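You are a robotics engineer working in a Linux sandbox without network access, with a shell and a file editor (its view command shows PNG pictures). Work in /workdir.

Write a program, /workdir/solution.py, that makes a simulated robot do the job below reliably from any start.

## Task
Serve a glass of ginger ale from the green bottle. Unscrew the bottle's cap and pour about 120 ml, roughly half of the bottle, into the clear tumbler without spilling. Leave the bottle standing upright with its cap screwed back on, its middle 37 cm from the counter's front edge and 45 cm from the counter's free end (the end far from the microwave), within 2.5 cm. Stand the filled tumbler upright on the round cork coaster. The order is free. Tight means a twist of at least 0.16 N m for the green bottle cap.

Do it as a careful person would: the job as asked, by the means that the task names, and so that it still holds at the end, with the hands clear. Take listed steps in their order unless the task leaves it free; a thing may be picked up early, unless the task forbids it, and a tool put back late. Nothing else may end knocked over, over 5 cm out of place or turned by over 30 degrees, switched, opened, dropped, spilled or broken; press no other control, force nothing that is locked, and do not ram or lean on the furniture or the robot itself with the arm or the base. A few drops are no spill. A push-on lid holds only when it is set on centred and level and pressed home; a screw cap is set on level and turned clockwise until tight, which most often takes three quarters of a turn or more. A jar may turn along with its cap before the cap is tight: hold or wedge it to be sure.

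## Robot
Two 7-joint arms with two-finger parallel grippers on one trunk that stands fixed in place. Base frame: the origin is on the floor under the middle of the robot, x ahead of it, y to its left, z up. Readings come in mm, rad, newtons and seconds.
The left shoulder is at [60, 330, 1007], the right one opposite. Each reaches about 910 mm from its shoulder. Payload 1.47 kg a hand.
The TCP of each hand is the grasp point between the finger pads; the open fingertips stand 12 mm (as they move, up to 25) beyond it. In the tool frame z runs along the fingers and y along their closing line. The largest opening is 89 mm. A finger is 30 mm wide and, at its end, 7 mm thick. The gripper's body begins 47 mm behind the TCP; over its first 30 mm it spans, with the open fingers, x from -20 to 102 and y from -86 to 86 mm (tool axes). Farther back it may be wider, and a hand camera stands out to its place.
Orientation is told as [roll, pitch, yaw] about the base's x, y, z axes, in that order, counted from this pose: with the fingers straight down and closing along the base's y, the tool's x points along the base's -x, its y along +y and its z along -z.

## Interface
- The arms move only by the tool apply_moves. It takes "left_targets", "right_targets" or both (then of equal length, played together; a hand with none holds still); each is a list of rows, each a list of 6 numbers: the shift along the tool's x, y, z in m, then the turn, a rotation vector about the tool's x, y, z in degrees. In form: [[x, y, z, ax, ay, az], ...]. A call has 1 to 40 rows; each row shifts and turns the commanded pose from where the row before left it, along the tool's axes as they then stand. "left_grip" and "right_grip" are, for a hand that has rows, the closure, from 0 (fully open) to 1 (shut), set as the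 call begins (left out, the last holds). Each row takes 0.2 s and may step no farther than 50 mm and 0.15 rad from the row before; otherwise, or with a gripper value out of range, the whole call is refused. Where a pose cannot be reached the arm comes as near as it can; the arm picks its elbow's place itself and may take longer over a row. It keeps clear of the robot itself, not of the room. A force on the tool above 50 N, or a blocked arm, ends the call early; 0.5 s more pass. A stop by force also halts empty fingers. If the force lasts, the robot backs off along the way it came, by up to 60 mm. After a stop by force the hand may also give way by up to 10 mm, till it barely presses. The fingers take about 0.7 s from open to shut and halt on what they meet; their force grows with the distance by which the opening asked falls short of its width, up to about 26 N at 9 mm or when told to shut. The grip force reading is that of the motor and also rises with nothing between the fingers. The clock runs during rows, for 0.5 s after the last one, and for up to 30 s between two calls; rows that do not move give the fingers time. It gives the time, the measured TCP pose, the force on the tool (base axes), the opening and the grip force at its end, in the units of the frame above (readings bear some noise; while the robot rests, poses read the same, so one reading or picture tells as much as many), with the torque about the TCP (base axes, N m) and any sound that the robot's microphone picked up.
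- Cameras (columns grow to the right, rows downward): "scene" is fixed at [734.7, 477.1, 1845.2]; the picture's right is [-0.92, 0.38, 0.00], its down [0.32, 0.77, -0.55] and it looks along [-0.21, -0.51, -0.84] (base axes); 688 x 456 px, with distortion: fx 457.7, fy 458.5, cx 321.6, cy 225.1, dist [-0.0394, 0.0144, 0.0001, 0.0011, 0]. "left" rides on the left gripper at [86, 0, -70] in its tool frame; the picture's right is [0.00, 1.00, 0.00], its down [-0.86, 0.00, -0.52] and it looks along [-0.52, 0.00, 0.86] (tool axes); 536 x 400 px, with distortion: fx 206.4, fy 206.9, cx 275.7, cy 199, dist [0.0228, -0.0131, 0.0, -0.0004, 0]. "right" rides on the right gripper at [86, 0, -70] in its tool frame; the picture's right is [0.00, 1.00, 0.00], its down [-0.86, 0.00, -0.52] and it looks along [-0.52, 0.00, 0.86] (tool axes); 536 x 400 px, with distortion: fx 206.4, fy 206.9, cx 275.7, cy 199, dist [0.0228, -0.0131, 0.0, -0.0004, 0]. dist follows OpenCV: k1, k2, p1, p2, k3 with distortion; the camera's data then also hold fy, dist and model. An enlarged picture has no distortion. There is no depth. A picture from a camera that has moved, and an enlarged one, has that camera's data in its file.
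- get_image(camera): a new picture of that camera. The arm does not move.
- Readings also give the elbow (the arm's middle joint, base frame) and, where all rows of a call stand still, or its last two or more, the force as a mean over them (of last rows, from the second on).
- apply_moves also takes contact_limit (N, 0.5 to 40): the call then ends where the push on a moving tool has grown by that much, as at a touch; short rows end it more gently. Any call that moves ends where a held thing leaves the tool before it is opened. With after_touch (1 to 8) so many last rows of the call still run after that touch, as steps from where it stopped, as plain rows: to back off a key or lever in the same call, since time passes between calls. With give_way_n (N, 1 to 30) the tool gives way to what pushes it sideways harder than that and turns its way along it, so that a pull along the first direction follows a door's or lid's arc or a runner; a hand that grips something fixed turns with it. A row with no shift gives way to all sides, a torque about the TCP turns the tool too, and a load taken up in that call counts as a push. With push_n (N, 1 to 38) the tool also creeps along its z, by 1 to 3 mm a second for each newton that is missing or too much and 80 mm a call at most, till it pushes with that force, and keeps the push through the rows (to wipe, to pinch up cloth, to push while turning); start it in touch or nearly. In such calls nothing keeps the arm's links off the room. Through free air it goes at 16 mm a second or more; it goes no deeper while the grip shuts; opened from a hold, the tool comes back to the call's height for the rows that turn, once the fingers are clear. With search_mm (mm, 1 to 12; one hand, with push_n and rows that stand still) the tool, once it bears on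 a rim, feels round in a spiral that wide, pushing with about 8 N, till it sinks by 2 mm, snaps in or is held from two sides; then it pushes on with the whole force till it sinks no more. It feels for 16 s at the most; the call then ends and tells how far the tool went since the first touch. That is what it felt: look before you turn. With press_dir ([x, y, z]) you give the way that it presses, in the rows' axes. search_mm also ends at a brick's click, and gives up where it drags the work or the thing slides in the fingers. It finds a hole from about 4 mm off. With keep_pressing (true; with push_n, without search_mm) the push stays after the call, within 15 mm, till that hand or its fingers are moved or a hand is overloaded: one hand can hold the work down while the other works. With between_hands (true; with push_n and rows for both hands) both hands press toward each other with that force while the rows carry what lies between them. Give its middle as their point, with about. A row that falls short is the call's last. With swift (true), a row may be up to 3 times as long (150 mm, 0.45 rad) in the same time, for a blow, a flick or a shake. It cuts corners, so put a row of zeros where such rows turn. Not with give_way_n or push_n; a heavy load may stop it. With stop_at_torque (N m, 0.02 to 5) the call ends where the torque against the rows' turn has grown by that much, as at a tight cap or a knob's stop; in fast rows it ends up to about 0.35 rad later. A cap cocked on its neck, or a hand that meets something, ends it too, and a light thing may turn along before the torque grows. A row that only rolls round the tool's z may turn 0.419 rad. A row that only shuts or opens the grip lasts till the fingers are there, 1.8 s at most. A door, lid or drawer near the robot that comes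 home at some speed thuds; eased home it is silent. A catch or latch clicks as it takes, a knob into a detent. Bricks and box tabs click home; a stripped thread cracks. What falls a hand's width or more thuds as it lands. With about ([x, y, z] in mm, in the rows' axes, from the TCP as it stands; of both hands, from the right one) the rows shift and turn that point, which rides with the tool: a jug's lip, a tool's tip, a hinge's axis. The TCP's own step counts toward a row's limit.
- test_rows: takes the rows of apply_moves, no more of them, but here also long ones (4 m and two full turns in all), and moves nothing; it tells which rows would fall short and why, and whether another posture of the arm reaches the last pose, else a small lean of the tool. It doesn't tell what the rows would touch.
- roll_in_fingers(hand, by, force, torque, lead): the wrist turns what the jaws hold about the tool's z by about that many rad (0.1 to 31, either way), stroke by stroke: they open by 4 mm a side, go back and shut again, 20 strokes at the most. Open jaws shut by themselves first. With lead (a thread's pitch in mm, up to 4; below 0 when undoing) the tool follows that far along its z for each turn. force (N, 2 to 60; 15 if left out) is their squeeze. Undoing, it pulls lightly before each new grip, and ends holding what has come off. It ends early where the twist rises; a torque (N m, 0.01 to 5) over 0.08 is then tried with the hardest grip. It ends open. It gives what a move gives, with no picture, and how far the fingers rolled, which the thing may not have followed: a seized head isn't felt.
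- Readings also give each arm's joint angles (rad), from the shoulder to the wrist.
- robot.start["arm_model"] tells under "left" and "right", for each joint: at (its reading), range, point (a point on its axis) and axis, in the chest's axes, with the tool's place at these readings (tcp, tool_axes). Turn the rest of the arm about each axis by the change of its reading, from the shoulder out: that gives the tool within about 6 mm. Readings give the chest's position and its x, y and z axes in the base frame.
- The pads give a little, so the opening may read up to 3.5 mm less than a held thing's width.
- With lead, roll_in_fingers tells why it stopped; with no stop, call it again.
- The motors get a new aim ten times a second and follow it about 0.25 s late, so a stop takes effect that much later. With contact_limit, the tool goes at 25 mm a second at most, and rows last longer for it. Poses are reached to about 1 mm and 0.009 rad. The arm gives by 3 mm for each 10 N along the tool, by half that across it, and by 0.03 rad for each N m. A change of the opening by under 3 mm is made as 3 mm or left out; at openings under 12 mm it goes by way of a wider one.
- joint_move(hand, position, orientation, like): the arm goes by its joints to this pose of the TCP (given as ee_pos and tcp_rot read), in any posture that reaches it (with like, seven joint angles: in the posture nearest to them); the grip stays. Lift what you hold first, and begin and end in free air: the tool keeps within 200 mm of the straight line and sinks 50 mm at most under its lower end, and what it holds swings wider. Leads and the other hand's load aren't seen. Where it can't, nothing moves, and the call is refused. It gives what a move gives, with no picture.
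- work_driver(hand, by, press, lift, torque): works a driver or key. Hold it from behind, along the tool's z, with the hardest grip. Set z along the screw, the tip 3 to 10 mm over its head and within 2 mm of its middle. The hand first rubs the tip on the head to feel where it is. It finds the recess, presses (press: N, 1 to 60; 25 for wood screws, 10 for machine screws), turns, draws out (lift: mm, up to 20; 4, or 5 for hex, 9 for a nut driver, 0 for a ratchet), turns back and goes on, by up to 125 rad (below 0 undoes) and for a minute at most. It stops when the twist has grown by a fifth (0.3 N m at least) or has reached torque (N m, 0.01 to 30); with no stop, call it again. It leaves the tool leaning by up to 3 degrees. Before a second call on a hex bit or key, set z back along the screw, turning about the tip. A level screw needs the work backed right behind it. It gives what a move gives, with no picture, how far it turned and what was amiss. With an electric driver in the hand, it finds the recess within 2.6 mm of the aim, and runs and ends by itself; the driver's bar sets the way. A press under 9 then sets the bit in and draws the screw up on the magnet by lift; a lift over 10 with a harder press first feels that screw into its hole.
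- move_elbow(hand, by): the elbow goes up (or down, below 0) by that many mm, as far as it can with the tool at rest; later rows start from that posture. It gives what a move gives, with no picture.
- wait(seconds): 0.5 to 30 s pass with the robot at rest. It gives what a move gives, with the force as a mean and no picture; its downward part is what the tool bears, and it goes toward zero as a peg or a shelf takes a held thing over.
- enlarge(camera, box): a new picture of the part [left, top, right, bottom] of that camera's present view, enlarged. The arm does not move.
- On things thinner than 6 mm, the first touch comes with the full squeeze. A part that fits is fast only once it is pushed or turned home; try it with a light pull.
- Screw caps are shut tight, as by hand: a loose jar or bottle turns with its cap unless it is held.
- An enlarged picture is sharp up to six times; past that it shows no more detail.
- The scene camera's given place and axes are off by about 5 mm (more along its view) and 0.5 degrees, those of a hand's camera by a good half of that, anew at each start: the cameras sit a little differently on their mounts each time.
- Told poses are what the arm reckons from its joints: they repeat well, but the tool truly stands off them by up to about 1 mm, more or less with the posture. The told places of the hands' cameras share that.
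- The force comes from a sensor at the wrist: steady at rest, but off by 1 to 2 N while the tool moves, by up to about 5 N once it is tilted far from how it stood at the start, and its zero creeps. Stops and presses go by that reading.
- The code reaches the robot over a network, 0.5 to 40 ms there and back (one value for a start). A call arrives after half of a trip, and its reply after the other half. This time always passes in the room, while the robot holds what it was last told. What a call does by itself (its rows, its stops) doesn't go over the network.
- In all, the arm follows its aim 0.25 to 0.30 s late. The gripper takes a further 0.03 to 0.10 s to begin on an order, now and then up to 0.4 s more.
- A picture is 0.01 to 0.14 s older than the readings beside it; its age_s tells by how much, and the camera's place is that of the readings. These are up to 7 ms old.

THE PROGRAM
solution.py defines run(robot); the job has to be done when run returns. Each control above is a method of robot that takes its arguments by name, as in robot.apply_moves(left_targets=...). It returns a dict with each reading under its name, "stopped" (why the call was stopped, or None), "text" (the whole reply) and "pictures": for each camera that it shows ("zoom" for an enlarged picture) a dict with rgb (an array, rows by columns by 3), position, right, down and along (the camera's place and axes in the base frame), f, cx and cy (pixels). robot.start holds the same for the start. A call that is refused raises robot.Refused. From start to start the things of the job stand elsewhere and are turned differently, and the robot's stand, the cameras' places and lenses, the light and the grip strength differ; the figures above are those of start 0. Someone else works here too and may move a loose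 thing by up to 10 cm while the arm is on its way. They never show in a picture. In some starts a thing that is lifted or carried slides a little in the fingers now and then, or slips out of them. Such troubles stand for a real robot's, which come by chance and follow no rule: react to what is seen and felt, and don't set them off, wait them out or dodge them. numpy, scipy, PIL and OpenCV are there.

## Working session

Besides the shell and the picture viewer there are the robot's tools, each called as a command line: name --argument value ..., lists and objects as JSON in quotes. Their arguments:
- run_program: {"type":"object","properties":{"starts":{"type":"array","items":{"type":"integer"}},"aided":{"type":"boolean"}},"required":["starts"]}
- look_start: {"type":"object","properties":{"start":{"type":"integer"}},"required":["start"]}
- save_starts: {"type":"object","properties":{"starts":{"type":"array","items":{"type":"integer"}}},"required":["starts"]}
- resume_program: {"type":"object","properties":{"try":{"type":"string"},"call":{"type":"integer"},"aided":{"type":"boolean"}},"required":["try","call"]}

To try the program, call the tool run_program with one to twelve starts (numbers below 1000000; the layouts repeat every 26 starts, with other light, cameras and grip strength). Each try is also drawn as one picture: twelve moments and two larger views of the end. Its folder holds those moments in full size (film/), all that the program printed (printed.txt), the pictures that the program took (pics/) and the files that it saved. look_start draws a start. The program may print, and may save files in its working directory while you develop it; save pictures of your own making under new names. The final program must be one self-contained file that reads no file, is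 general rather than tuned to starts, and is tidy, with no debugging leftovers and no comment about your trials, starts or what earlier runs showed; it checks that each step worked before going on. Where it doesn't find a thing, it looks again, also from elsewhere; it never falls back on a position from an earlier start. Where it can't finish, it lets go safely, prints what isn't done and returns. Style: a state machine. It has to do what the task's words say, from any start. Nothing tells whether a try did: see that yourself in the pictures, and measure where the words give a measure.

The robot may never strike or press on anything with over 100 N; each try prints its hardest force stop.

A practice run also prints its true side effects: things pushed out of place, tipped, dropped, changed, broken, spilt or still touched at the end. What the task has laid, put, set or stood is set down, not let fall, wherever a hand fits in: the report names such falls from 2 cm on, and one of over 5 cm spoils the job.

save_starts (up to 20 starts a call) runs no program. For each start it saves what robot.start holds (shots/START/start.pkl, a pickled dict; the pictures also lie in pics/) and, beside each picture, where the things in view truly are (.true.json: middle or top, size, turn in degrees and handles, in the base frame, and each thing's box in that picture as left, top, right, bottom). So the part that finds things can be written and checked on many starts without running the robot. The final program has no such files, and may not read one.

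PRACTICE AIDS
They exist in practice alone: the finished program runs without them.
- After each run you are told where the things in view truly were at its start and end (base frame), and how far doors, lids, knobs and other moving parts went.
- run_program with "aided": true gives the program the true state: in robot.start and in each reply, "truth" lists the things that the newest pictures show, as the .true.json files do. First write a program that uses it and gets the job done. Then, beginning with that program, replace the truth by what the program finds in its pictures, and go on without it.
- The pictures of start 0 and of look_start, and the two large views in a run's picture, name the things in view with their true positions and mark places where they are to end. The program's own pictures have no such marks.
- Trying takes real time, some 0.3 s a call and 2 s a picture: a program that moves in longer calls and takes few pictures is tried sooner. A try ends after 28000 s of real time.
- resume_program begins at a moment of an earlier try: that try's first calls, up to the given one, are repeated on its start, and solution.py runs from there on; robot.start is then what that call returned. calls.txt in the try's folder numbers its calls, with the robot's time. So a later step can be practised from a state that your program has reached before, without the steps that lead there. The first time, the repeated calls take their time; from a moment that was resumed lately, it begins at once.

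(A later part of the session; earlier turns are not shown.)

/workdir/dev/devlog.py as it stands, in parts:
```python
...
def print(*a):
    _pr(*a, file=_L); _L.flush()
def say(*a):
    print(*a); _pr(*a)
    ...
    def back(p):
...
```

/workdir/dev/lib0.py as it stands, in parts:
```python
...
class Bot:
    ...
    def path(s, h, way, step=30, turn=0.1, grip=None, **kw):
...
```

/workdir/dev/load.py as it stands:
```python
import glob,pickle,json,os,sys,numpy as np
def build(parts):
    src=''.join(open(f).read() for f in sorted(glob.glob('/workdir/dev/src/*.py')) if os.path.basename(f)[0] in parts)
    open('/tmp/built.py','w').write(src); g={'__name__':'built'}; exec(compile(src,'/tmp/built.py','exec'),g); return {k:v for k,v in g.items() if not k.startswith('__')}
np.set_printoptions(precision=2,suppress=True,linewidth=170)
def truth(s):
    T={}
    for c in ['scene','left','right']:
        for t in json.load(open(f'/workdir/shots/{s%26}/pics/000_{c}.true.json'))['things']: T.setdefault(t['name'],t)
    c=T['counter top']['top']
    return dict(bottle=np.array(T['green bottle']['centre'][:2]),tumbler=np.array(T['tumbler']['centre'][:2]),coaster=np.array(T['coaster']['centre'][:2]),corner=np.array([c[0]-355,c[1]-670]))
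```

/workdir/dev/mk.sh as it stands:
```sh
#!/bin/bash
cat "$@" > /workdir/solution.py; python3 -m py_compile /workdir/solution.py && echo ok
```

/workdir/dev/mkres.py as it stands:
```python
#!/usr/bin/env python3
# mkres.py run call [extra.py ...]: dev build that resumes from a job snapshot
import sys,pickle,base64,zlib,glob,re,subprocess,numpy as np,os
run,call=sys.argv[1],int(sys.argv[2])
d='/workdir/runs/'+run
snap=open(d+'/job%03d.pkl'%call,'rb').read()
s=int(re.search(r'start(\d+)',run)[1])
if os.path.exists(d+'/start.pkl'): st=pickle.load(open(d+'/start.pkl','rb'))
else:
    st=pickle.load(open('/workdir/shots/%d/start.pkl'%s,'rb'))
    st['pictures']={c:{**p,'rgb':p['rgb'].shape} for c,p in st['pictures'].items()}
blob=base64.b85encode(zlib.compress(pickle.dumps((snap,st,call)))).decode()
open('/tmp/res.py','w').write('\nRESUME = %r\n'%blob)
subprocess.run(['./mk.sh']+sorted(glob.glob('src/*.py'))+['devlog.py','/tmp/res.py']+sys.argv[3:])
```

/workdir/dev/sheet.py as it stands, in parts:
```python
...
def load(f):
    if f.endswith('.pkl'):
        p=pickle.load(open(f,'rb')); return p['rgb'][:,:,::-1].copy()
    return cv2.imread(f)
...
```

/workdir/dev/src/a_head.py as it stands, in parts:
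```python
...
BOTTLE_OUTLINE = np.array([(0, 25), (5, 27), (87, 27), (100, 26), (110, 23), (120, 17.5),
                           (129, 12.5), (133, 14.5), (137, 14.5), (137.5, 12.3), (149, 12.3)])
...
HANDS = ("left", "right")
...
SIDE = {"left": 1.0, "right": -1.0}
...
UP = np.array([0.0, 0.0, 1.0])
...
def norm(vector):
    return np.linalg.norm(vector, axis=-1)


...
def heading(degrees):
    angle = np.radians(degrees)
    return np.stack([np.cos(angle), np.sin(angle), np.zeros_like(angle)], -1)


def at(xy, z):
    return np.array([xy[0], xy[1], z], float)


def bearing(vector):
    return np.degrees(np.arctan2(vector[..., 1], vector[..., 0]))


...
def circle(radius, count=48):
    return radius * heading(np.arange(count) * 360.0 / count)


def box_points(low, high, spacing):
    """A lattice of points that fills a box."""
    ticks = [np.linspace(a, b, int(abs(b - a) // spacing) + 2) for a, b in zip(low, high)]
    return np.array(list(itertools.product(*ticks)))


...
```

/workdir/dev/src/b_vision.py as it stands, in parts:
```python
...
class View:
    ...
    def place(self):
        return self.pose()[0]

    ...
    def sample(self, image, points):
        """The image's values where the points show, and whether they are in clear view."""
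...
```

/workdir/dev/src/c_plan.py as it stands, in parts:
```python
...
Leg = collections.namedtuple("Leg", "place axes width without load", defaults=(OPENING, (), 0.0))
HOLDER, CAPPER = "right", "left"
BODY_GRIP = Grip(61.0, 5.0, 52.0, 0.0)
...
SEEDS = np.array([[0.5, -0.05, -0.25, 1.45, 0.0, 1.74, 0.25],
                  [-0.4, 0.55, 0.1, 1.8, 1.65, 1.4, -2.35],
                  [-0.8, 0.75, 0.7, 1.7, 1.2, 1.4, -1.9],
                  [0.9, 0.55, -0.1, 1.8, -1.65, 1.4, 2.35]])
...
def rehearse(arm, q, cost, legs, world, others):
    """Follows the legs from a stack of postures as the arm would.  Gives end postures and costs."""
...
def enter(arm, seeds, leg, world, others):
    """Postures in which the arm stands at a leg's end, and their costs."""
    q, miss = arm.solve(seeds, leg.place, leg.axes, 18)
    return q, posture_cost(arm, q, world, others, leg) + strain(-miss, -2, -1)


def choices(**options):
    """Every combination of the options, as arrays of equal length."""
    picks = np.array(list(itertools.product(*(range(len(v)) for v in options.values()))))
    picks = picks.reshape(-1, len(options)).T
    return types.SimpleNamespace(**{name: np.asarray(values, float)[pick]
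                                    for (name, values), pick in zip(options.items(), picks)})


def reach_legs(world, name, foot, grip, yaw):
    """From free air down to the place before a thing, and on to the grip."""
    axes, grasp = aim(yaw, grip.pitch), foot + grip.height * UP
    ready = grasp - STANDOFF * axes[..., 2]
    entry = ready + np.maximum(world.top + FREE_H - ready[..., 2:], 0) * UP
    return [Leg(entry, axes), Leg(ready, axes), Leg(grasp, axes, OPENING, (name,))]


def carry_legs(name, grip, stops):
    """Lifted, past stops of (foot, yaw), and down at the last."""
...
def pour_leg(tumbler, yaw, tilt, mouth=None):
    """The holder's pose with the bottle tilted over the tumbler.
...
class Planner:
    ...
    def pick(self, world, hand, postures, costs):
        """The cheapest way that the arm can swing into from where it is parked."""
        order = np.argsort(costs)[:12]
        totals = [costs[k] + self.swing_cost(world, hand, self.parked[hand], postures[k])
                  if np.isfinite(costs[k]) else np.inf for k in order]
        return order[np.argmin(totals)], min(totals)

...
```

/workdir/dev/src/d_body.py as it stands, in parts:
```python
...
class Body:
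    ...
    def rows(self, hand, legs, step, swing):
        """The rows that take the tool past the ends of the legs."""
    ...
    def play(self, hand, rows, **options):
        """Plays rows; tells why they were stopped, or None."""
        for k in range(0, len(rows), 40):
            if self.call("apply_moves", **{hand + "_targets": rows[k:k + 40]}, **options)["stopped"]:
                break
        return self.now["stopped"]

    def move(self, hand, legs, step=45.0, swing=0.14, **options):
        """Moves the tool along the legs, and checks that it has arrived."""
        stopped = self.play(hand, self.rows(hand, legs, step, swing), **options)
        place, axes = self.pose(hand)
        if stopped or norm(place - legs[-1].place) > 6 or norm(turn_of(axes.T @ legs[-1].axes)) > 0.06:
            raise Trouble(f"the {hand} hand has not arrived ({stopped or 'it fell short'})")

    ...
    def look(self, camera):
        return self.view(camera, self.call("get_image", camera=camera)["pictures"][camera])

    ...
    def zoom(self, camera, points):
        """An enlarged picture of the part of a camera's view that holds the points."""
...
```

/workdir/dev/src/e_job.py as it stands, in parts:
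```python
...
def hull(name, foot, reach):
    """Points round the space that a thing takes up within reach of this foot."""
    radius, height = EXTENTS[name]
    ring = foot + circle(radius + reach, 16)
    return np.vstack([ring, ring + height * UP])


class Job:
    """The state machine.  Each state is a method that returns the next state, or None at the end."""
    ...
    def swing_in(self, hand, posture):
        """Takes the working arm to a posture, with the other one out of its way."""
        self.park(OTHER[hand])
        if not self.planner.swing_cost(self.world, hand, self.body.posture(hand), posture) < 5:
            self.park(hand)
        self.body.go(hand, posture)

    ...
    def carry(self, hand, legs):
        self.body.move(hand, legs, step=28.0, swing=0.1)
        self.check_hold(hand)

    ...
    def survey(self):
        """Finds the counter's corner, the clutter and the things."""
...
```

View /workdir/my/a.png

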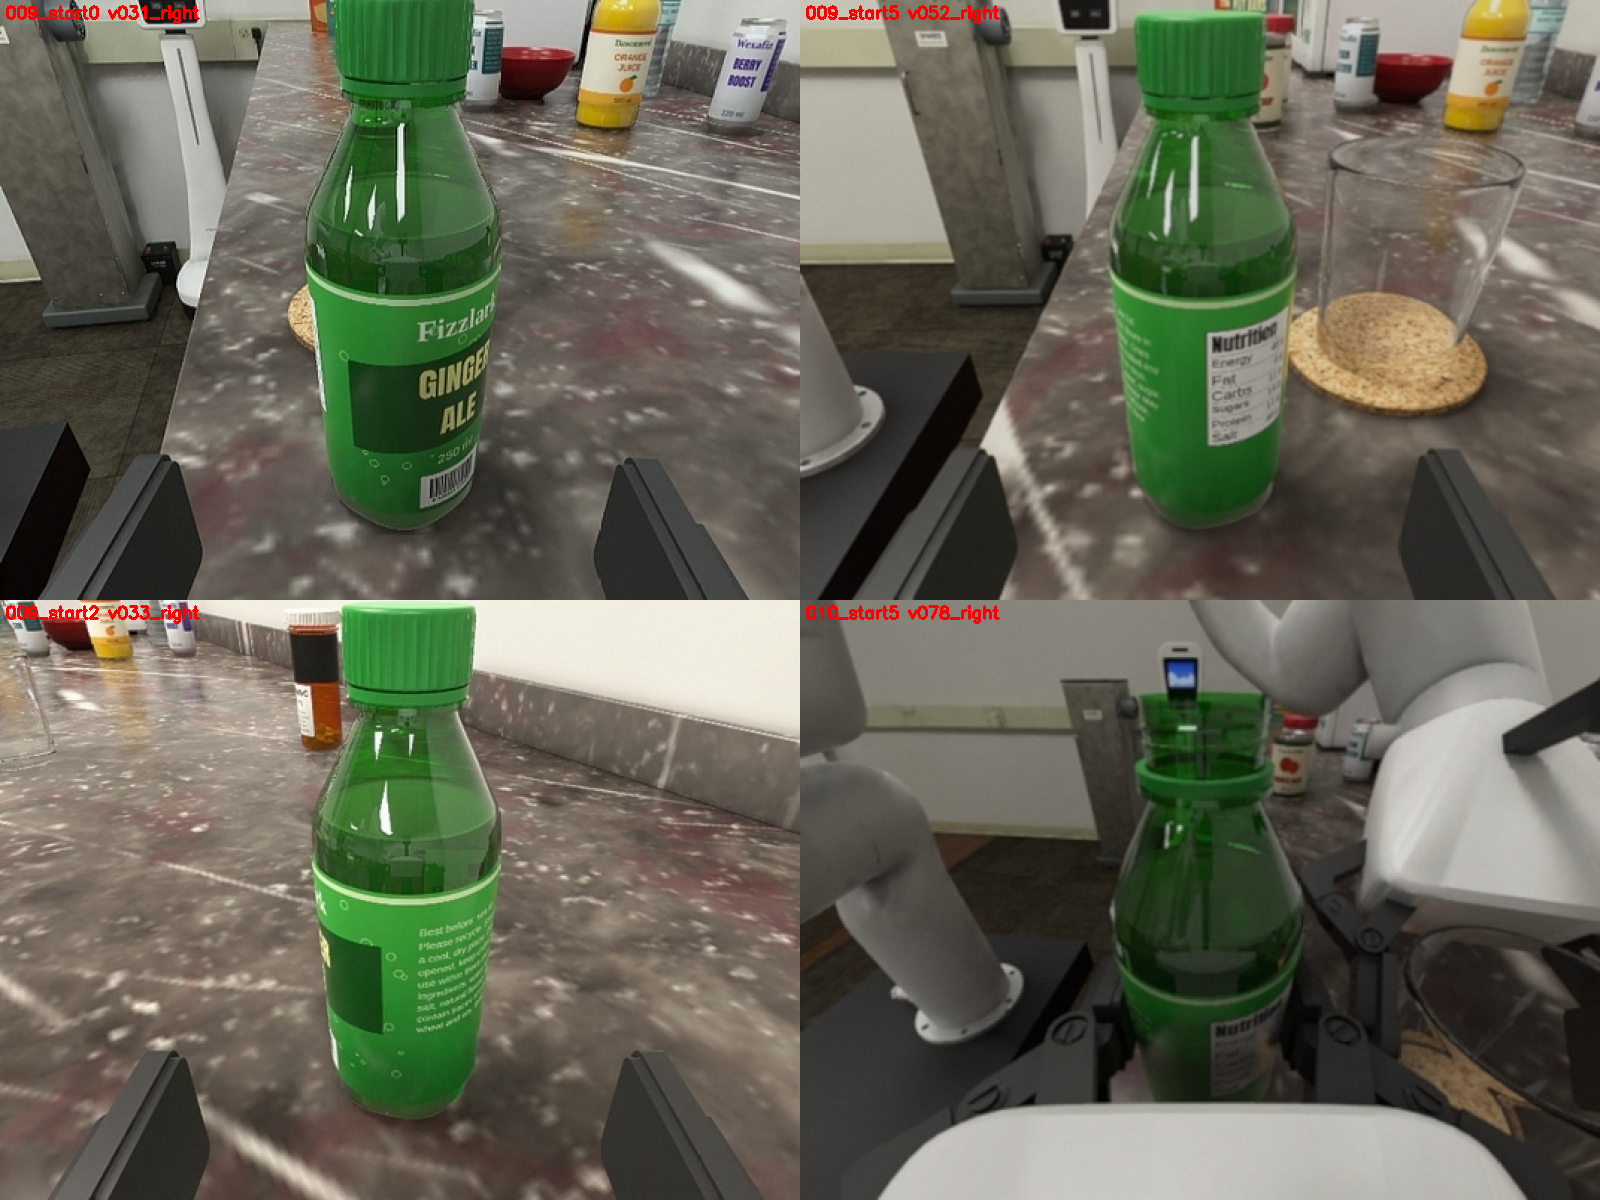

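```bash
cd /workdir/dev && cat >> load.py <<'E'
import cv2
def logged(G,run,n):
    f=glob.glob('/workdir/runs/%s/v%03d*.pkl'%(run,n))[0]; d=pickle.load(open(f,'rb'))
    v=G['View'](d['camera'],{**d['picture'],'rgb':cv2.imdecode(d['png'],1)[:,:,::-1]},d['mount'])
    v.old_clear=cv2.imdecode(d['clear'],0); v.truth=d['truth']; v.state=d['state']; return v
E
cat > t_lev.py <<'E'
from load import *
G=build('abc'); globals().update(G)
ims=[]
for run,n in [('009_start0',31),('009_start0',100),('009_start5',52),('009_start2',33),('009_start2',49),('009_start13',121),('009_start0',29),('009_start5',50)]:
    v=logged(G,run,n); foot=at(v.truth['green bottle'],925)
    h=np.arange(150,60,-0.2); r=np.interp(h,*BOTTLE_OUTLINE.T)-0.5
    a=bearing(v.place-foot)+np.linspace(-60,60,190)
    P=foot+h[:,None,None]*UP+r[:,None,None]*heading(a)[None]
    im=v.sample(v.rgb,P)[0][:,:,::-1]; im=np.clip(im*1.8,0,255).astype(np.uint8).copy()
    for t in range(70,150,10): cv2.putText(im,str(t),(0,int((150-t)*5)+4),0,0.35,(255,255,255)); im[int((150-t)*5),22:28]=255
    ims.append(im)
cv2.imwrite('/workdir/my/a.png',np.hstack(ims))
E
python3 t_lev.py
```

```text
(no output)
```

View /workdir/my/a.png

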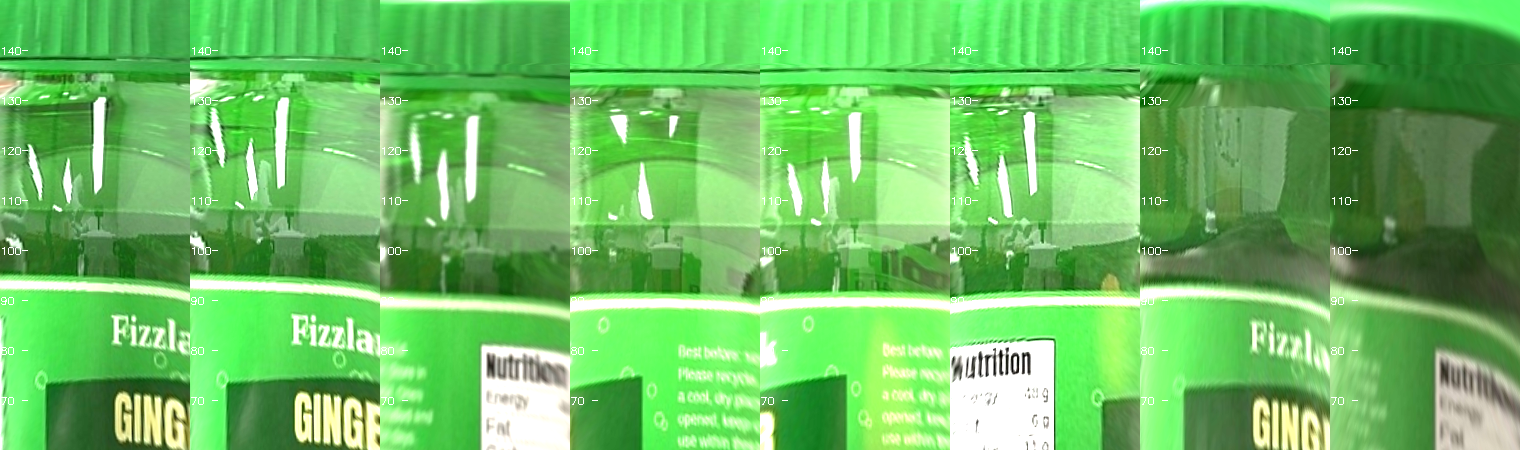

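```bash
cd /workdir/dev && cat > x2.py <<'E'

def run(robot):
    j = Job(robot); b = j.body
    j.survey(); w = j.world; foot = w.feet['bottle']
    best = None
    for hand in HANDS:
        arm, others = b.arms[hand], j.planner.others[hand]
        c = choices(seed=SEEDS, slant=-SIDE[hand]*np.arange(0, 120, 15), back=[0, 80, 160])
        yaw = bearing(foot - arm.shoulder) + c.slant
        legs = reach_legs(w, 'bottle', foot - c.back[:, None]*heading(yaw), BODY_GRIP, yaw)
        q, cost = enter(arm, c.seed, legs[0], w, others)
        _, cost = rehearse(arm, q, cost + c.back/20, legs[1:2], w, others)
        k, tot = j.planner.pick(w, hand, q, cost)
        if np.isfinite(tot) and (best is None or tot < best[0]): best = (tot, hand, q[k], Leg(legs[1].place[k], legs[1].axes[k]))
    if not best: return say('no way')
    _, hand, q, leg = best
    j.swing_in(hand, q); b.move(hand, [leg])
    b.zoom(hand, hull('bottle', foot, 25))
    b.zoom(hand, foot + np.vstack([circle(32, 8) + h*UP for h in (80, 140)]))
    say('ok', hand, _N[0])
E
./mk.sh src/*.py devlog.py x2.py
```

```text
ok
```

run_program --starts '[1,3,4,6,7,8,9,11,26,28,31,39]' --aided true

```text
start 1: the program ran to its end; ended at 26 s after 16 calls; force stops 0; side effects: none; picture: runs/011_start1/film.png
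truly, at the start (base frame, mm): green bottle middle [748.0, -195.0, 999.0], turned -1.0 degrees; tumbler middle [544.0, -180.0, 971.0], turned -122.0 degrees; counter top top [735.0, 120.0, 925.0], turned 0.0 degrees; coaster middle [467.0, 244.0, 928.0], turned 164.0 degrees
truly, at the end (base frame, mm): green bottle middle [748.0, -195.0, 999.0], turned -1.0 degrees; tumbler middle [544.0, -180.0, 971.0], turned -122.0 degrees; counter top top [735.0, 120.0, 925.0], turned 0.0 degrees; coaster middle [467.0, 244.0, 928.0], turned 164.0 degrees; green bottle cap middle [748.0, -195.0, 1070.0], turned -1.0 degrees; soup can lid middle [550.0, 854.0, 1027.0], turned -10.0 degrees
truly, parts that move: top counter drawer slides from 0 (shut) to 400 (open) mm: 0 at the start, 0 to 0 on the way, 0 at the end
ok right 16

start 3: the program ran to its end; ended at 27 s after 16 calls; force stops 0; side effects: none; picture: runs/011_start3/film.png
truly, at the start (base frame, mm): green bottle middle [815.0, -49.0, 999.0], turned 84.0 degrees; tumbler middle [698.0, 22.0, 971.0], turned 124.0 degrees; counter top top [685.0, 370.0, 925.0], turned 0.0 degrees; coaster middle [413.0, 54.0, 928.0], turned 38.0 degrees
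truly, at the end (base frame, mm): green bottle middle [815.0, -49.0, 999.0], turned 84.0 degrees; tumbler middle [698.0, 22.0, 971.0], turned 124.0 degrees; counter top top [685.0, 370.0, 925.0], turned 0.0 degrees; coaster middle [413.0, 54.0, 928.0], turned 38.0 degrees; green bottle cap middle [815.0, -49.0, 1070.0], turned 84.0 degrees; pill bottle middle [850.0, 293.0, 986.0], turned 0.0 degrees; pill bottle cap middle [850.0, 293.0, 1044.0], turned 0.0 degrees
ok right 16

start 4: the program ran to its end; ended at 30 s after 24 calls; force stops 0; side effects: none; picture: runs/011_start4/film.png
truly, at the start (base frame, mm): green bottle middle [707.0, -15.0, 999.0], turned 28.0 degrees; tumbler middle [462.0, -91.0, 971.0], turned 77.0 degrees; counter top top [735.0, 70.0, 925.0], turned 0.0 degrees; coaster middle [758.0, 186.0, 928.0], turned 60.0 degrees; green bottle cap middle [707.0, -15.0, 1070.0], turned 28.0 degrees
truly, at the end (base frame, mm): green bottle middle [707.0, -15.0, 999.0], turned 28.0 degrees; tumbler middle [462.0, -91.0, 971.0], turned 77.0 degrees; counter top top [735.0, 70.0, 925.0], turned 0.0 degrees; coaster middle [758.0, 186.0, 928.0], turned 60.0 degrees; green bottle cap middle [707.0, -15.0, 1070.0], turned 28.0 degrees; soup can lid middle [550.0, 804.0, 1027.0], turned -10.0 degrees; soup can middle [550.0, 804.0, 976.0], turned -10.0 degrees; pill bottle middle [900.0, 297.0, 986.0], turned 0.0 degrees; pill bottle cap middle [900.0, 297.0, 1044.0], turned 0.0 degrees
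truly, parts that move: top counter drawer slides from 0 (shut) to 400 (open) mm: 0 at the start, 0 to 0 on the way, 0 at the end; second counter drawer slides from 0 (shut) to 400 (open) mm: 0 at the start, 0 to 0 on the way, 0 at the end
ok right 24

start 6: the program ran to its end; ended at 30 s after 16 calls; force stops 0; side effects: none; picture: runs/011_start6/film.png
truly, at the start (base frame, mm): green bottle middle [684.0, -417.0, 999.0], turned -129.0 degrees; tumbler middle [538.0, -206.0, 971.0], turned 46.0 degrees; counter top top [735.0, 120.0, 925.0], turned 0.0 degrees; coaster middle [440.0, -31.0, 928.0], turned -160.0 degrees
truly, at the end (base frame, mm): green bottle middle [684.0, -417.0, 999.0], turned -129.0 degrees; tumbler middle [538.0, -206.0, 971.0], turned 46.0 degrees; counter top top [735.0, 120.0, 925.0], turned 0.0 degrees; coaster middle [440.0, -31.0, 928.0], turned -160.0 degrees; green bottle cap middle [684.0, -417.0, 1070.0], turned -129.0 degrees
truly, parts that move: top counter drawer slides from 0 (shut) to 400 (open) mm: 0 at the start, 0 to 0 on the way, 0 at the end
ok right 16

start 7: the program ran to its end; ended at 30 s after 17 calls; force stops 0; side effects: none; picture: runs/011_start7/film.png
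truly, at the start (base frame, mm): green bottle middle [671.0, -59.0, 999.0], turned 52.0 degrees; tumbler middle [441.0, -198.0, 971.0], turned -77.0 degrees; counter top top [685.0, 70.0, 925.0], turned 0.0 degrees; coaster middle [453.0, 173.0, 928.0], turned 143.0 degrees; green bottle cap middle [671.0, -59.0, 1070.0], turned 52.0 degrees
truly, at the end (base frame, mm): green bottle middle [671.0, -59.0, 999.0], turned 52.0 degrees; tumbler middle [441.0, -198.0, 971.0], turned -77.0 degrees; counter top top [685.0, 70.0, 925.0], turned 0.0 degrees; coaster middle [453.0, 173.0, 928.0], turned 143.0 degrees; green bottle cap middle [671.0, -59.0, 1070.0], turned 52.0 degrees; soup can lid middle [500.0, 804.0, 1027.0], turned -10.0 degrees; pill bottle middle [850.0, 208.0, 986.0], turned 0.0 degrees; pill bottle cap middle [850.0, 208.0, 1044.0], turned 0.0 degrees; soup can middle [500.0, 804.0, 976.0], turned -10.0 degrees
ok right 17

start 8: the program ran to its end; ended at 26 s after 16 calls; force stops 0; side effects: none; picture: runs/011_start8/film.png
truly, at the start (base frame, mm): green bottle middle [697.0, -233.0, 999.0], turned 129.0 degrees; tumbler middle [659.0, -7.0, 971.0], turned -21.0 degrees; counter top top [735.0, 70.0, 925.0], turned 0.0 degrees; coaster middle [504.0, -36.0, 928.0], turned 78.0 degrees; green bottle cap middle [697.0, -233.0, 1070.0], turned 129.0 degrees
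truly, at the end (base frame, mm): green bottle middle [697.0, -233.0, 999.0], turned 129.0 degrees; tumbler middle [659.0, -7.0, 971.0], turned -21.0 degrees; counter top top [735.0, 70.0, 925.0], turned 0.0 degrees; coaster middle [504.0, -36.0, 928.0], turned 78.0 degrees; green bottle cap middle [697.0, -233.0, 1070.0], turned 129.0 degrees; soup can lid middle [550.0, 804.0, 1027.0], turned -10.0 degrees; pill bottle middle [900.0, 14.0, 986.0], turned 0.0 degrees; pill bottle cap middle [900.0, 14.0, 1044.0], turned 0.0 degrees; soup can middle [550.0, 804.0, 976.0], turned -10.0 degrees
truly, parts that move: top counter drawer slides from 0 (shut) to 400 (open) mm: 0 at the start, 0 to 0 on the way, 0 at the end; second counter drawer slides from 0 (shut) to 400 (open) mm: 0 at the start, 0 to 0 on the way, 0 at the end
ok right 16

start 9: the program ran to its end; ended at 29 s after 17 calls; force stops 0; side effects: none; picture: runs/011_start9/film.png
truly, at the start (base frame, mm): green bottle middle [780.0, -115.0, 999.0], turned 47.0 degrees; tumbler middle [468.0, -92.0, 971.0], turned 154.0 degrees; counter top top [735.0, 120.0, 925.0], turned 0.0 degrees; coaster middle [552.0, 142.0, 928.0], turned -106.0 degrees
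truly, at the end (base frame, mm): green bottle middle [780.0, -115.0, 999.0], turned 47.0 degrees; tumbler middle [468.0, -92.0, 971.0], turned 154.0 degrees; counter top top [735.0, 120.0, 925.0], turned 0.0 degrees; coaster middle [552.0, 142.0, 928.0], turned -106.0 degrees; green bottle cap middle [780.0, -115.0, 1070.0], turned 47.0 degrees; pill bottle middle [866.0, 200.0, 986.0], turned 0.0 degrees; pill bottle cap middle [866.0, 200.0, 1044.0], turned 0.0 degrees; soup can lid middle [550.0, 854.0, 1027.0], turned -10.0 degrees
truly, parts that move: top counter drawer slides from 0 (shut) to 400 (open) mm: 0 at the start, 0 to 0 on the way, 0 at the end
ok right 17

start 11: the program ran to its end; ended at 27 s after 16 calls; force stops 0; side effects: none; picture: runs/011_start11/film.png
truly, at the start (base frame, mm): green bottle middle [845.0, -167.0, 999.0], turned -23.0 degrees; tumbler middle [604.0, 12.0, 971.0], turned -10.0 degrees; counter top top [735.0, 320.0, 925.0], turned 0.0 degrees; coaster middle [648.0, 219.0, 928.0], turned -2.0 degrees
truly, at the end (base frame, mm): green bottle middle [845.0, -167.0, 999.0], turned -23.0 degrees; tumbler middle [604.0, 12.0, 971.0], turned -10.0 degrees; counter top top [735.0, 320.0, 925.0], turned 0.0 degrees; coaster middle [648.0, 219.0, 928.0], turned -2.0 degrees; green bottle cap middle [845.0, -167.0, 1070.0], turned -23.0 degrees
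ok right 16

start 26: the program ran to its end; ended at 28 s after 16 calls; force stops 0; side effects: none; picture: runs/011_start26/film.png
truly, at the start (base frame, mm): green bottle middle [699.0, -309.0, 999.0], turned -24.0 degrees; tumbler middle [545.0, -47.0, 971.0], turned 110.0 degrees; counter top top [685.0, -30.0, 925.0], turned 0.0 degrees; coaster middle [438.0, 301.0, 928.0], turned -22.0 degrees
truly, at the end (base frame, mm): green bottle middle [699.0, -309.0, 999.0], turned -24.0 degrees; tumbler middle [545.0, -47.0, 971.0], turned 110.0 degrees; counter top top [685.0, -30.0, 925.0], turned 0.0 degrees; coaster middle [438.0, 301.0, 928.0], turned -22.0 degrees; green bottle cap middle [699.0, -309.0, 1070.0], turned -24.0 degrees; soup can middle [500.0, 704.0, 976.0], turned -10.0 degrees
ok right 16

start 28: the program ran to its end; ended at 26 s after 16 calls; force stops 0; side effects: none; picture: runs/011_start28/film.png
truly, at the start (base frame, mm): green bottle middle [714.0, -432.0, 999.0], turned -120.0 degrees; tumbler middle [730.0, -322.0, 971.0], turned -102.0 degrees; counter top top [735.0, 120.0, 925.0], turned 0.0 degrees; coaster middle [498.0, 3.0, 928.0], turned -165.0 degrees
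truly, at the end (base frame, mm): green bottle middle [714.0, -432.0, 999.0], turned -120.0 degrees; tumbler middle [730.0, -322.0, 971.0], turned -102.0 degrees; counter top top [735.0, 120.0, 925.0], turned 0.0 degrees; coaster middle [498.0, 3.0, 928.0], turned -165.0 degrees; green bottle cap middle [714.0, -432.0, 1070.0], turned -120.0 degrees; soup can lid middle [550.0, 854.0, 1027.0], turned -10.0 degrees
truly, parts that move: top counter drawer slides from 0 (shut) to 400 (open) mm: 0 at the start, 0 to 0 on the way, 0 at the end
ok right 16

start 31: the program ran to its end; ended at 27 s after 16 calls; force stops 0; side effects: none; picture: runs/011_start31/film.png
truly, at the start (base frame, mm): green bottle middle [903.0, -285.0, 999.0], turned 148.0 degrees; tumbler middle [601.0, -78.0, 971.0], turned 114.0 degrees; counter top top [685.0, -30.0, 925.0], turned 0.0 degrees; coaster middle [524.0, 177.0, 928.0], turned 1.0 degrees
truly, at the end (base frame, mm): green bottle middle [903.0, -285.0, 999.0], turned 148.0 degrees; tumbler middle [601.0, -78.0, 971.0], turned 114.0 degrees; counter top top [685.0, -30.0, 925.0], turned 0.0 degrees; coaster middle [524.0, 177.0, 928.0], turned 1.0 degrees; green bottle cap middle [903.0, -285.0, 1070.0], turned 148.0 degrees; soup can middle [500.0, 704.0, 976.0], turned -10.0 degrees; pill bottle middle [924.0, 50.0, 986.0], turned 0.0 degrees; pill bottle cap middle [924.0, 50.0, 1044.0], turned 0.0 degrees
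ok right 16

start 39: the program ran to its end; ended at 29 s after 17 calls; force stops 0; side effects: none; picture: runs/011_start39/film.png
truly, at the start (base frame, mm): green bottle middle [736.0, -147.0, 999.0], turned 74.0 degrees; tumbler middle [579.0, 65.0, 971.0], turned 42.0 degrees; counter top top [735.0, 120.0, 925.0], turned 0.0 degrees; coaster middle [723.0, 191.0, 928.0], turned -92.0 degrees; green bottle cap middle [736.0, -147.0, 1070.0], turned 74.0 degrees
truly, at the end (base frame, mm): green bottle middle [736.0, -147.0, 999.0], turned 74.0 degrees; tumbler middle [579.0, 65.0, 971.0], turned 42.0 degrees; counter top top [735.0, 120.0, 925.0], turned 0.0 degrees; coaster middle [723.0, 191.0, 928.0], turned -92.0 degrees; green bottle cap middle [736.0, -147.0, 1070.0], turned 74.0 degrees; soup can lid middle [550.0, 854.0, 1027.0], turned -10.0 degrees
truly, parts that move: top counter drawer slides from 0 (shut) to 400 (open) mm: 0 at the start, 0 to 0 on the way, 0 at the end
ok right 17
```

```bash
cd /workdir/dev && cat > t_lev.py <<'E'
from load import *
G=build('abc'); globals().update(G)
ims=[]
for s in [1,3,4,6,7,8,9,11,26,28,31,39]:
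    run='011_start%d'%s; n=max(int(os.path.basename(f)[1:4]) for f in glob.glob('/workdir/runs/%s/v*.pkl'%run))
    v=logged(G,run,n); foot=at(v.truth['green bottle'],925)
    h=np.arange(150,70,-0.2); r=np.interp(h,*BOTTLE_OUTLINE.T)-0.5
    a=bearing(v.place-foot)+np.linspace(-60,60,260)
    P=foot+h[:,None,None]*UP+r[:,None,None]*heading(a)[None]
    im=v.sample(v.rgb,P)[0][:,:,::-1]; im=np.clip(im*1.5,0,255).astype(np.uint8).copy()
    for t in range(80,150,10): cv2.putText(im,str(t),(0,int((150-t)*5)+4),0,0.35,(255,255,255)); im[int((150-t)*5),22:28]=255
    cv2.putText(im,'%d d%.0f'%(s,norm(v.place-foot)),(100,15),0,0.5,(0,0,255),2)
    ims.append(im)
cv2.imwrite('/workdir/my/a.png',np.vstack([np.hstack(ims[:6]),np.hstack(ims[6:])]))
E
python3 t_lev.py
```

```text
(no output)
```

View /workdir/my/a.png

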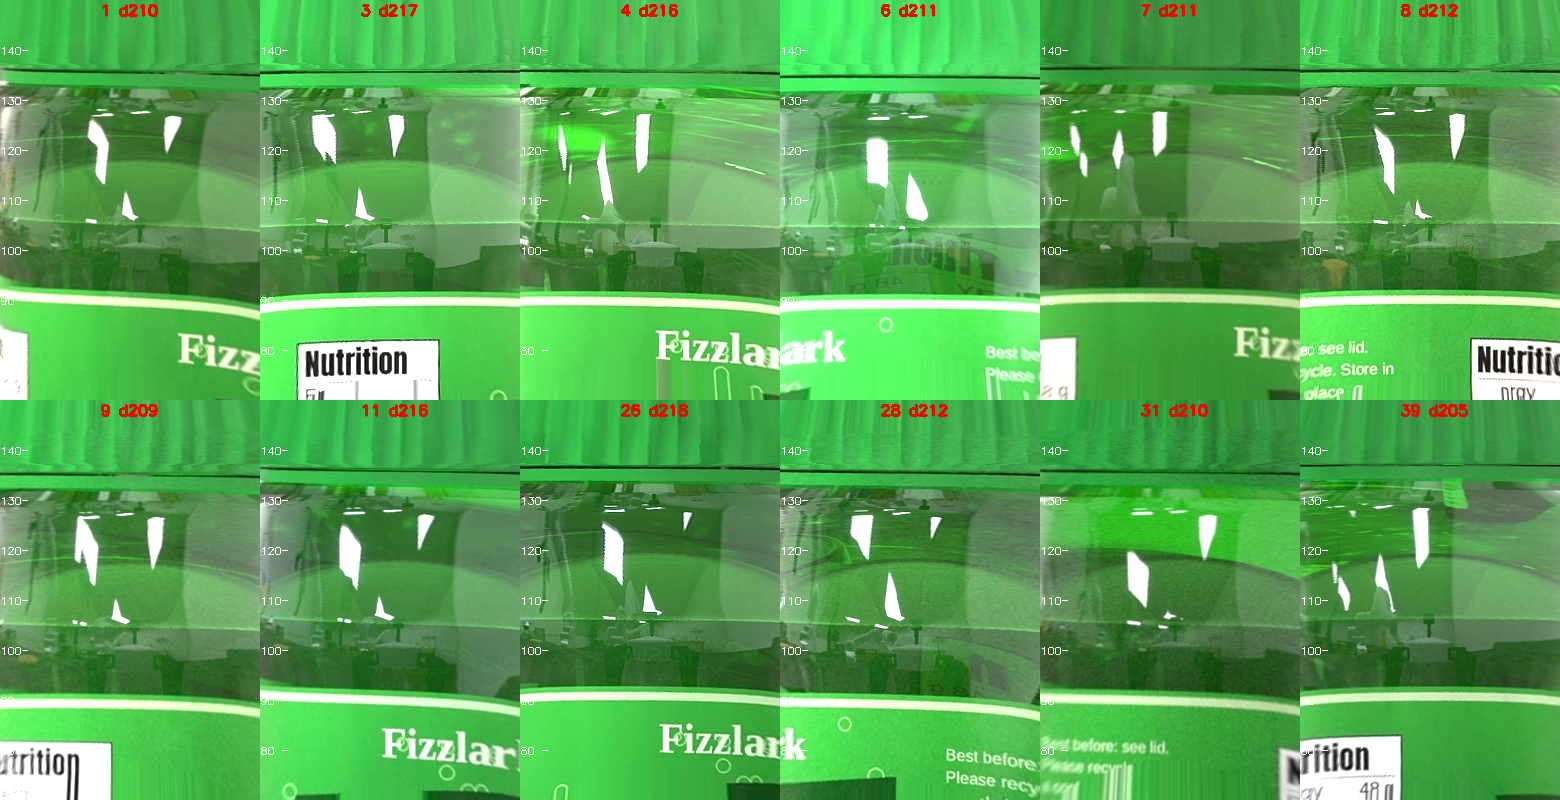

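```bash
cd /workdir/dev && cat > t_flow.py <<'E'
from load import *
G=build('abc'); globals().update(G)
from scipy.optimize import least_squares
def grid(wall):
    P=box_points((-27,-27,2.5),(27,27,148.5),1.0); 
    r=np.minimum(np.interp(P[:,2],*BOTTLE_OUTLINE.T)-wall, np.where(P[:,2]>129,10.9,99))
    cell=np.prod([(b-a)/(int((b-a)//1.0)+1) for a,b in zip((-27,-27,2.5),(27,27,148.5))])/1000
    return P[norm(P[:,:2])<r],cell
P,cell=grid(0.5)
print('V(105.3)',(P[:,2]<105.3).sum()*cell,'total',len(P)*cell)
TH=np.arange(40,112,2.0)
tab=[]
for th in TH:
    t=np.radians(th); z=(P[:,2]-149)*np.cos(t)-(P[:,0]-10.9)*np.sin(t)
    tab.append(np.sort(z))
    if th%4==0: print(th,[round((z<h).sum()*cell) for h in (0,2,4,8)])
def head(V,th):
    k=min(int((th-40)//2),len(TH)-2); f=(th-TH[k])/2; i=int(V/cell)
    return tab[k][i]*(1-f)+tab[k+1][i]*f
# tilt history: (t_end_of_call, tilt, rows)
moves=[(194.5,68,1),(197.6,74,1),(202.7,80,1),(211.0,86,1),(219.2,92,1),(221.8,60,5)]
ts=[190.];ths=[60.]
for te,th,n in moves:
    t0=te-0.5-0.2*n+0.27-0.05
    ts+=[t0,t0+0.2*n+0.1]; ths+=[ths[-1],th]
W=[l.split() for l in open('/workdir/runs/010_start5/printed.txt') if l.startswith('W ')]
T=np.array([float(w[2]) for w in W]); L=-np.array([float(w[3]) for w in W]); R=-np.array([float(w[4]) for w in W])
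def sim(x):
    V0,k,h0,p=x[:4]; V=V0; out=[]; tt=np.arange(191,231,0.02)
    for t in tt:
        h=head(V,max(np.interp(t,ts,ths),40))-h0
        V-=0.02*k*(max(h,0)/5)**p; out.append(V0-V)
    return tt,np.array(out)
for fix in ([],[(3,2.0)],[(3,1.5)],[(0,225)],[(0,225),(3,2.0)]):
    def res(x):
        tt,o=sim(x); return np.concatenate([np.interp(T-0.5,tt,o)-(L-x[4])*100,[30*(x[i]-v) for i,v in fix]])
    r=least_squares(res,[225,10,1,2,2.645],diff_step=1e-2,x_scale=[10,2,1,.3,.03]); print(r.x,np.sqrt(np.mean(r.fun**2)),r.fun.round(0))
E
python3 t_flow.py
```

```text
V(105.3) 225.26692970821387 total 259.1477315702479
40.0 [256, 257, 257, 259]
44.0 [255, 256, 257, 258]
48.0 [254, 256, 257, 258]
52.0 [252, 255, 256, 258]
56.0 [249, 252, 255, 257]
60.0 [244, 248, 252, 257]
64.0 [237, 242, 247, 254]
68.0 [227, 234, 239, 249]
72.0 [212, 220, 228, 241]
76.0 [188, 199, 209, 228]
80.0 [153, 166, 179, 203]
84.0 [115, 128, 141, 168]
88.0 [77, 90, 103, 129]
92.0 [43, 54, 66, 91]
96.0 [15, 24, 33, 56]
100.0 [4, 8, 13, 28]
104.0 [1, 2, 5, 14]
108.0 [0, 0, 1, 7]
[234.67  12.6    2.67   1.09   2.65] 2.8043697435784 [-2.  1.  1. -0.  2. -0.  3.  2.  4. -2. -4. -3. -0. -2. -4. -5. -3. -3.  1.  3. -2.  1.  7.  4. -3.  2.  1. -1.  3.]
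[233.9    4.94  -0.2    1.99   2.64] 2.9033084240468723 [-3.  0.  0.  0.  3. -0.  2.  2.  5. -2. -5. -4. -1. -2. -4. -4. -2. -3. -0.  2. -2.  1.  7.  5. -2.  3.  2. -0.  4. -0.]
[234.97   9.29   1.69   1.48   2.65] 2.8131920795660967 [-2.  1.  1. -0.  2. -0.  2.  2.  4. -2. -5. -3. -1. -2. -4. -4. -3. -3.  0.  2. -2.  1.  7.  5. -2.  3.  2. -0.  4. -1.]/workdir/dev/t_flow.py:32: RuntimeWarning: divide by zero encountered in scalar power
  V-=0.02*k*(max(h,0)/5)**p; out.append(V0-V)
Traceback (most recent call last):
  File "/workdir/dev/t_flow.py", line 37, in <module>
    r=least_squares(res,[225,10,1,2,2.645],diff_step=1e-2,x_scale=[10,2,1,.3,.03]); print(r.x,np.sqrt(np.mean(r.fun**2)),r.fun.round(0))
  File "/workdir/dev/t_flow.py", line 36, in res
    tt,o=sim(x); return np.concatenate([np.interp(T-0.5,tt,o)-(L-x[4])*100,[30*(x[i]-v) for i,v in fix]])
         ~~~^^^
  File "/workdir/dev/t_flow.py", line 31, in sim
    h=head(V,max(np.interp(t,ts,ths),40))-h0
      ~~~~^^^^^^^^^^^^^^^^^^^^^^^^^^^^^^^
  File "/workdir/dev/t_flow.py", line 18, in head
    k=min(int((th-40)//2),len(TH)-2); f=(th-TH[k])/2; i=int(V/cell)
                                                        ~~~^^^^^^^^
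OverflowError: cannot convert float infinity to integer
```

```bash
cd /workdir/dev && cat > t_flow2.py <<'E'
exec(open('t_flow.py').read().split('def sim(x)')[0].replace("    if th%4==0: print","    if 0: print"))
VEQ=np.array([(z<0).sum()*cell for z in tab])
tt=np.arange(191,231,0.05); tilt=np.interp(tt,ts,ths)
def sim(x,kind):
    V0,k,h0,p,dth=x[:5]; V=V0; out=[]
    for th in tilt:
        th=max(th+dth,40)
        if kind: h=(V-np.interp(th,TH,VEQ)-h0*6)/30
        else: h=(head(V,th)-h0)/5
        V-=0.05*k*(max(h,0))**p; out.append(V0-V)
    return np.array(out)
for kind in (0,1):
  for fix in ([(0,225),(4,0)],[(0,225)],[(0,225),(3,2.0)],[(0,225),(3,2.0),(2,0)],[(0,225),(3,1.5),(2,0)]):
    def res(x):
        o=sim(x,kind); return np.concatenate([np.interp(T-0.5,tt,o)-(L-x[5])*100,[30*(x[i]-v) for i,v in fix]])
    r=least_squares(res,[225,10,1,2,0.5,2.645],diff_step=1e-2,x_scale=[10,2,1,.3,1,.03],bounds=([100,0,-5,0.5,-9,0],[300,90,9,4,9,9])); print(kind,r.x,np.sqrt(np.mean(r.fun**2)).round(2),r.fun.round(0).astype(int))
E
python3 t_flow2.py
```

```text
V(105.3) 225.26692970821387 total 259.1477315702479
0 [225.    12.79   1.25   1.04   0.     2.65] 2.89 [-2  1  1  0  2 -1  1 -1  2 -4 -5 -3 -1 -2 -4 -5 -3 -2  1  3 -1  2  8  5 -2  3  2  0  4  0  0]
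0 [225.    10.27  -1.27   1.41  -1.2    2.65] 2.84 [-2  1  1  0  2 -1  1  0  3 -3 -5 -3 -1 -2 -4 -5 -2 -2  1  3 -2  1  7  6 -2  3  2  0  4  0]
0 [225.01   7.54  -1.27   1.93  -0.77   2.66] 3.13 [-1  2  2  1  3 -1  0 -1  2 -3 -5 -4 -2 -4 -5 -6 -1 -1  1  2 -3  0  6  7 -1  4  3  1  5  0 -2]
0 [225.01   5.7   -0.02   1.94   0.63   2.66] 3.08 [-1  2  2  1  3 -2  0 -1  2 -4 -6 -5 -2 -3 -4 -4 -2 -2  0  2 -2  1  7  6 -2  3  2  0  4  0 -2  0]
0 [225.    10.4   -0.04   1.46  -0.46   2.66] 2.92 [-1  2  2  1  3 -1  1 -1  2 -3 -5 -4 -2 -3 -5 -5 -2 -2  1  2 -2  1  7  6 -1  4  3  1  5  0 -1 -1]
1 [225.    10.04   0.61   1.1   -0.05   2.66] 3.27 [-1  2  2  1  3 -3 -2 -3  0 -6 -7 -4 -1 -1 -3 -3 -2 -1  2  5  1  3 10  5 -3  2  1 -1  3  0 -2]
1 [225.    13.4   -1.27   0.92  -1.9    2.65] 2.7 [-2  1  1  0  2 -1  1  1  4 -2 -4 -2  0 -2 -4 -5 -3 -2  2  4 -1  1  7  4 -3  2  1 -1  3  0]
1 [225.     4.65  -4.01   1.98  -1.58   2.64] 2.9 [-3  0  0  0  4 -1  1  1  4 -3 -5 -4 -2 -2 -4 -4 -1 -1  1  3 -2  1  8  6 -3  2  1 -1  3  0 -1]
1 [225.     4.57  -0.01   1.97   0.91   2.67] 3.41 [ 0  3  3  2  4 -3 -3 -4 -1 -5 -7 -5 -2 -2 -3 -3  0  0  2  4  0  3  9  6 -3  2  1 -1  3  0 -1  0]
1 [225.     9.97  -0.03   1.41  -0.55   2.66] 3.18 [-1  2  2  1  3 -3 -2 -3  0 -5 -6 -4 -2 -3 -5 -5 -1  0  2  4 -1  2  8  6 -2  3  2  0  4  0 -3 -1]
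```

```bash
cd /workdir/dev && cat > x3.py <<'E'

def experiment(j, n):
    b, w, plan = j.body, j.world, j.serving
    H = HOLDER
    foot = w.feet['bottle']
    b.call('wait', seconds=0.5)
    lifted = carry_legs("bottle", BODY_GRIP, [(foot, plan.first)])[:1]
    j.carry(H, lifted)
    b.call('wait', seconds=0.5)
    for legs in ([pour_leg(w.feet['tumbler'], plan.yaw, 0)], lifted, [pour_leg(w.feet['tumbler'], plan.yaw, 0)]):
        for k in range(3):
            stop = b.play(H, b.rows(H, legs, 28, 0.1), contact_limit=1.8)
            r = b.call('wait', seconds=0.5); b.look(H)
            say(stop, r['right_ee_pos'], r['right_mean force'], r['right_width'], _TR['green bottle'])
            if not stop: break
E
./mkres.py 009_start0 44 x3.py
```

```text
ok
```

resume_program --try "009_start0" --call 44 --aided true

```text
start 0: the program ran to its end; ended at 157 s after 31 calls; force stops 0; side effects: green bottle is still touched; green bottle/cap is still touched; picture: runs/012_start0/film.png
truly, at the start (base frame, mm): green bottle middle [699.0, -309.0, 999.0], turned -24.0 degrees; tumbler middle [545.0, -47.0, 971.0], turned 110.0 degrees; counter top top [685.0, -30.0, 925.0], turned 0.0 degrees; coaster middle [438.0, 301.0, 928.0], turned -22.0 degrees
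truly, at the end (base frame, mm): green bottle middle [435.0, 136.0, 1000.0], turned 30.0 degrees; tumbler middle [545.0, -47.0, 971.0], turned 110.0 degrees; counter top top [685.0, -30.0, 925.0], turned 0.0 degrees; coaster middle [438.0, 301.0, 928.0], turned -22.0 degrees; green bottle cap middle [350.0, 520.0, 1197.0], turned -4.0 degrees; soup can lid middle [500.0, 704.0, 1027.0], turned -10.0 degrees; soup can middle [500.0, 704.0, 976.0], turned -10.0 degrees; sugar jar cap middle [526.0, 831.0, 1032.0], turned 8.0 degrees; pill bottle middle [850.0, 238.0, 986.0], turned 0.0 degrees; pill bottle cap middle [850.0, 238.0, 1044.0], turned 0.0 degrees; sugar jar middle [526.0, 831.0, 981.0], turned 8.0 degrees
truly, parts that move: second counter drawer slides from 0 (shut) to 400 (open) mm: 0 at the start, 0 to 0 on the way, 0 at the end; top counter drawer slides from 0 (shut) to 400 (open) mm: 0 at the start, 0 to 0 on the way, 0 at the end
stopped in row 2 (right hand): the force on the tool changed by as much as was asked; the commanded pose now lies on the row's line, as far along as the tool got [432.5, 149.5, 1010.7] [0.08, 1.41, 1.63] 52.0 [ 433.  154. 1000.]
stopped in row 1 (right hand): the force on the tool changed by as much as was asked; the commanded pose now lies on the row's line, as far along as the tool got [431.5, 148.8, 1010.8] [-1.54, 0.54, 1.59] 52.0 [ 432.  153. 1000.]
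stopped in row 1 (right hand): the force on the tool changed by as much as was asked; the commanded pose now lies on the row's line, as far along as the tool got [432.9, 144.1, 1010.5] [-0.11, 1.28, 1.0] 52.0 [ 434.  148. 1000.]
stopped in row 1 (right hand): the force on the tool changed by as much as was asked; the commanded pose now lies on the row's line, as far along as the tool got [432.3, 144.3, 1010.6] [-0.66, 1.14, 1.13] 52.0 [ 433.  149. 1000.]
stopped in row 1 (right hand): the force on the tool changed by as much as was asked; the commanded pose now lies on the row's line, as far along as the tool got [431.6, 149.7, 1010.6] [-0.99, 2.11, 1.05] 52.0 [ 432.  154. 1000.]
stopped in row 1 (right hand): the force on the tool changed by as much as was asked; the commanded pose now lies on the row's line, as far along as the tool got [432.0, 151.0, 1010.6] [-1.0, 1.18, 1.15] 52.0 [ 433.  156. 1000.]
stopped in row 1 (right hand): the force on the tool changed by as much as was asked; the commanded pose now lies on the row's line, as far along as the tool got [433.2, 139.0, 1010.5] [-0.11, 0.99, 0.86] 52.0 [ 434.  143. 1000.]
stopped in row 1 (right hand): the force on the tool changed by as much as was asked; the commanded pose now lies on the row's line, as far along as the tool got [432.9, 137.4, 1010.5] [-0.49, 0.89, 1.27] 52.0 [ 434.  142. 1000.]
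stopped in row 1 (right hand): the force on the tool changed by as much as was asked; the commanded pose now lies on the row's line, as far along as the tool got [434.3, 131.6, 1010.6] [-0.53, 0.17, 1.36] 52.0 [ 435.  136. 1000.]
end t=157 real=406 calls=75 setbacks=0 ['the pour (0 ml are in the tumbler)', 'the cap is not tight on the bottle', 'the bottle is not at its place', 'the tumbler is not on the coaster']
```

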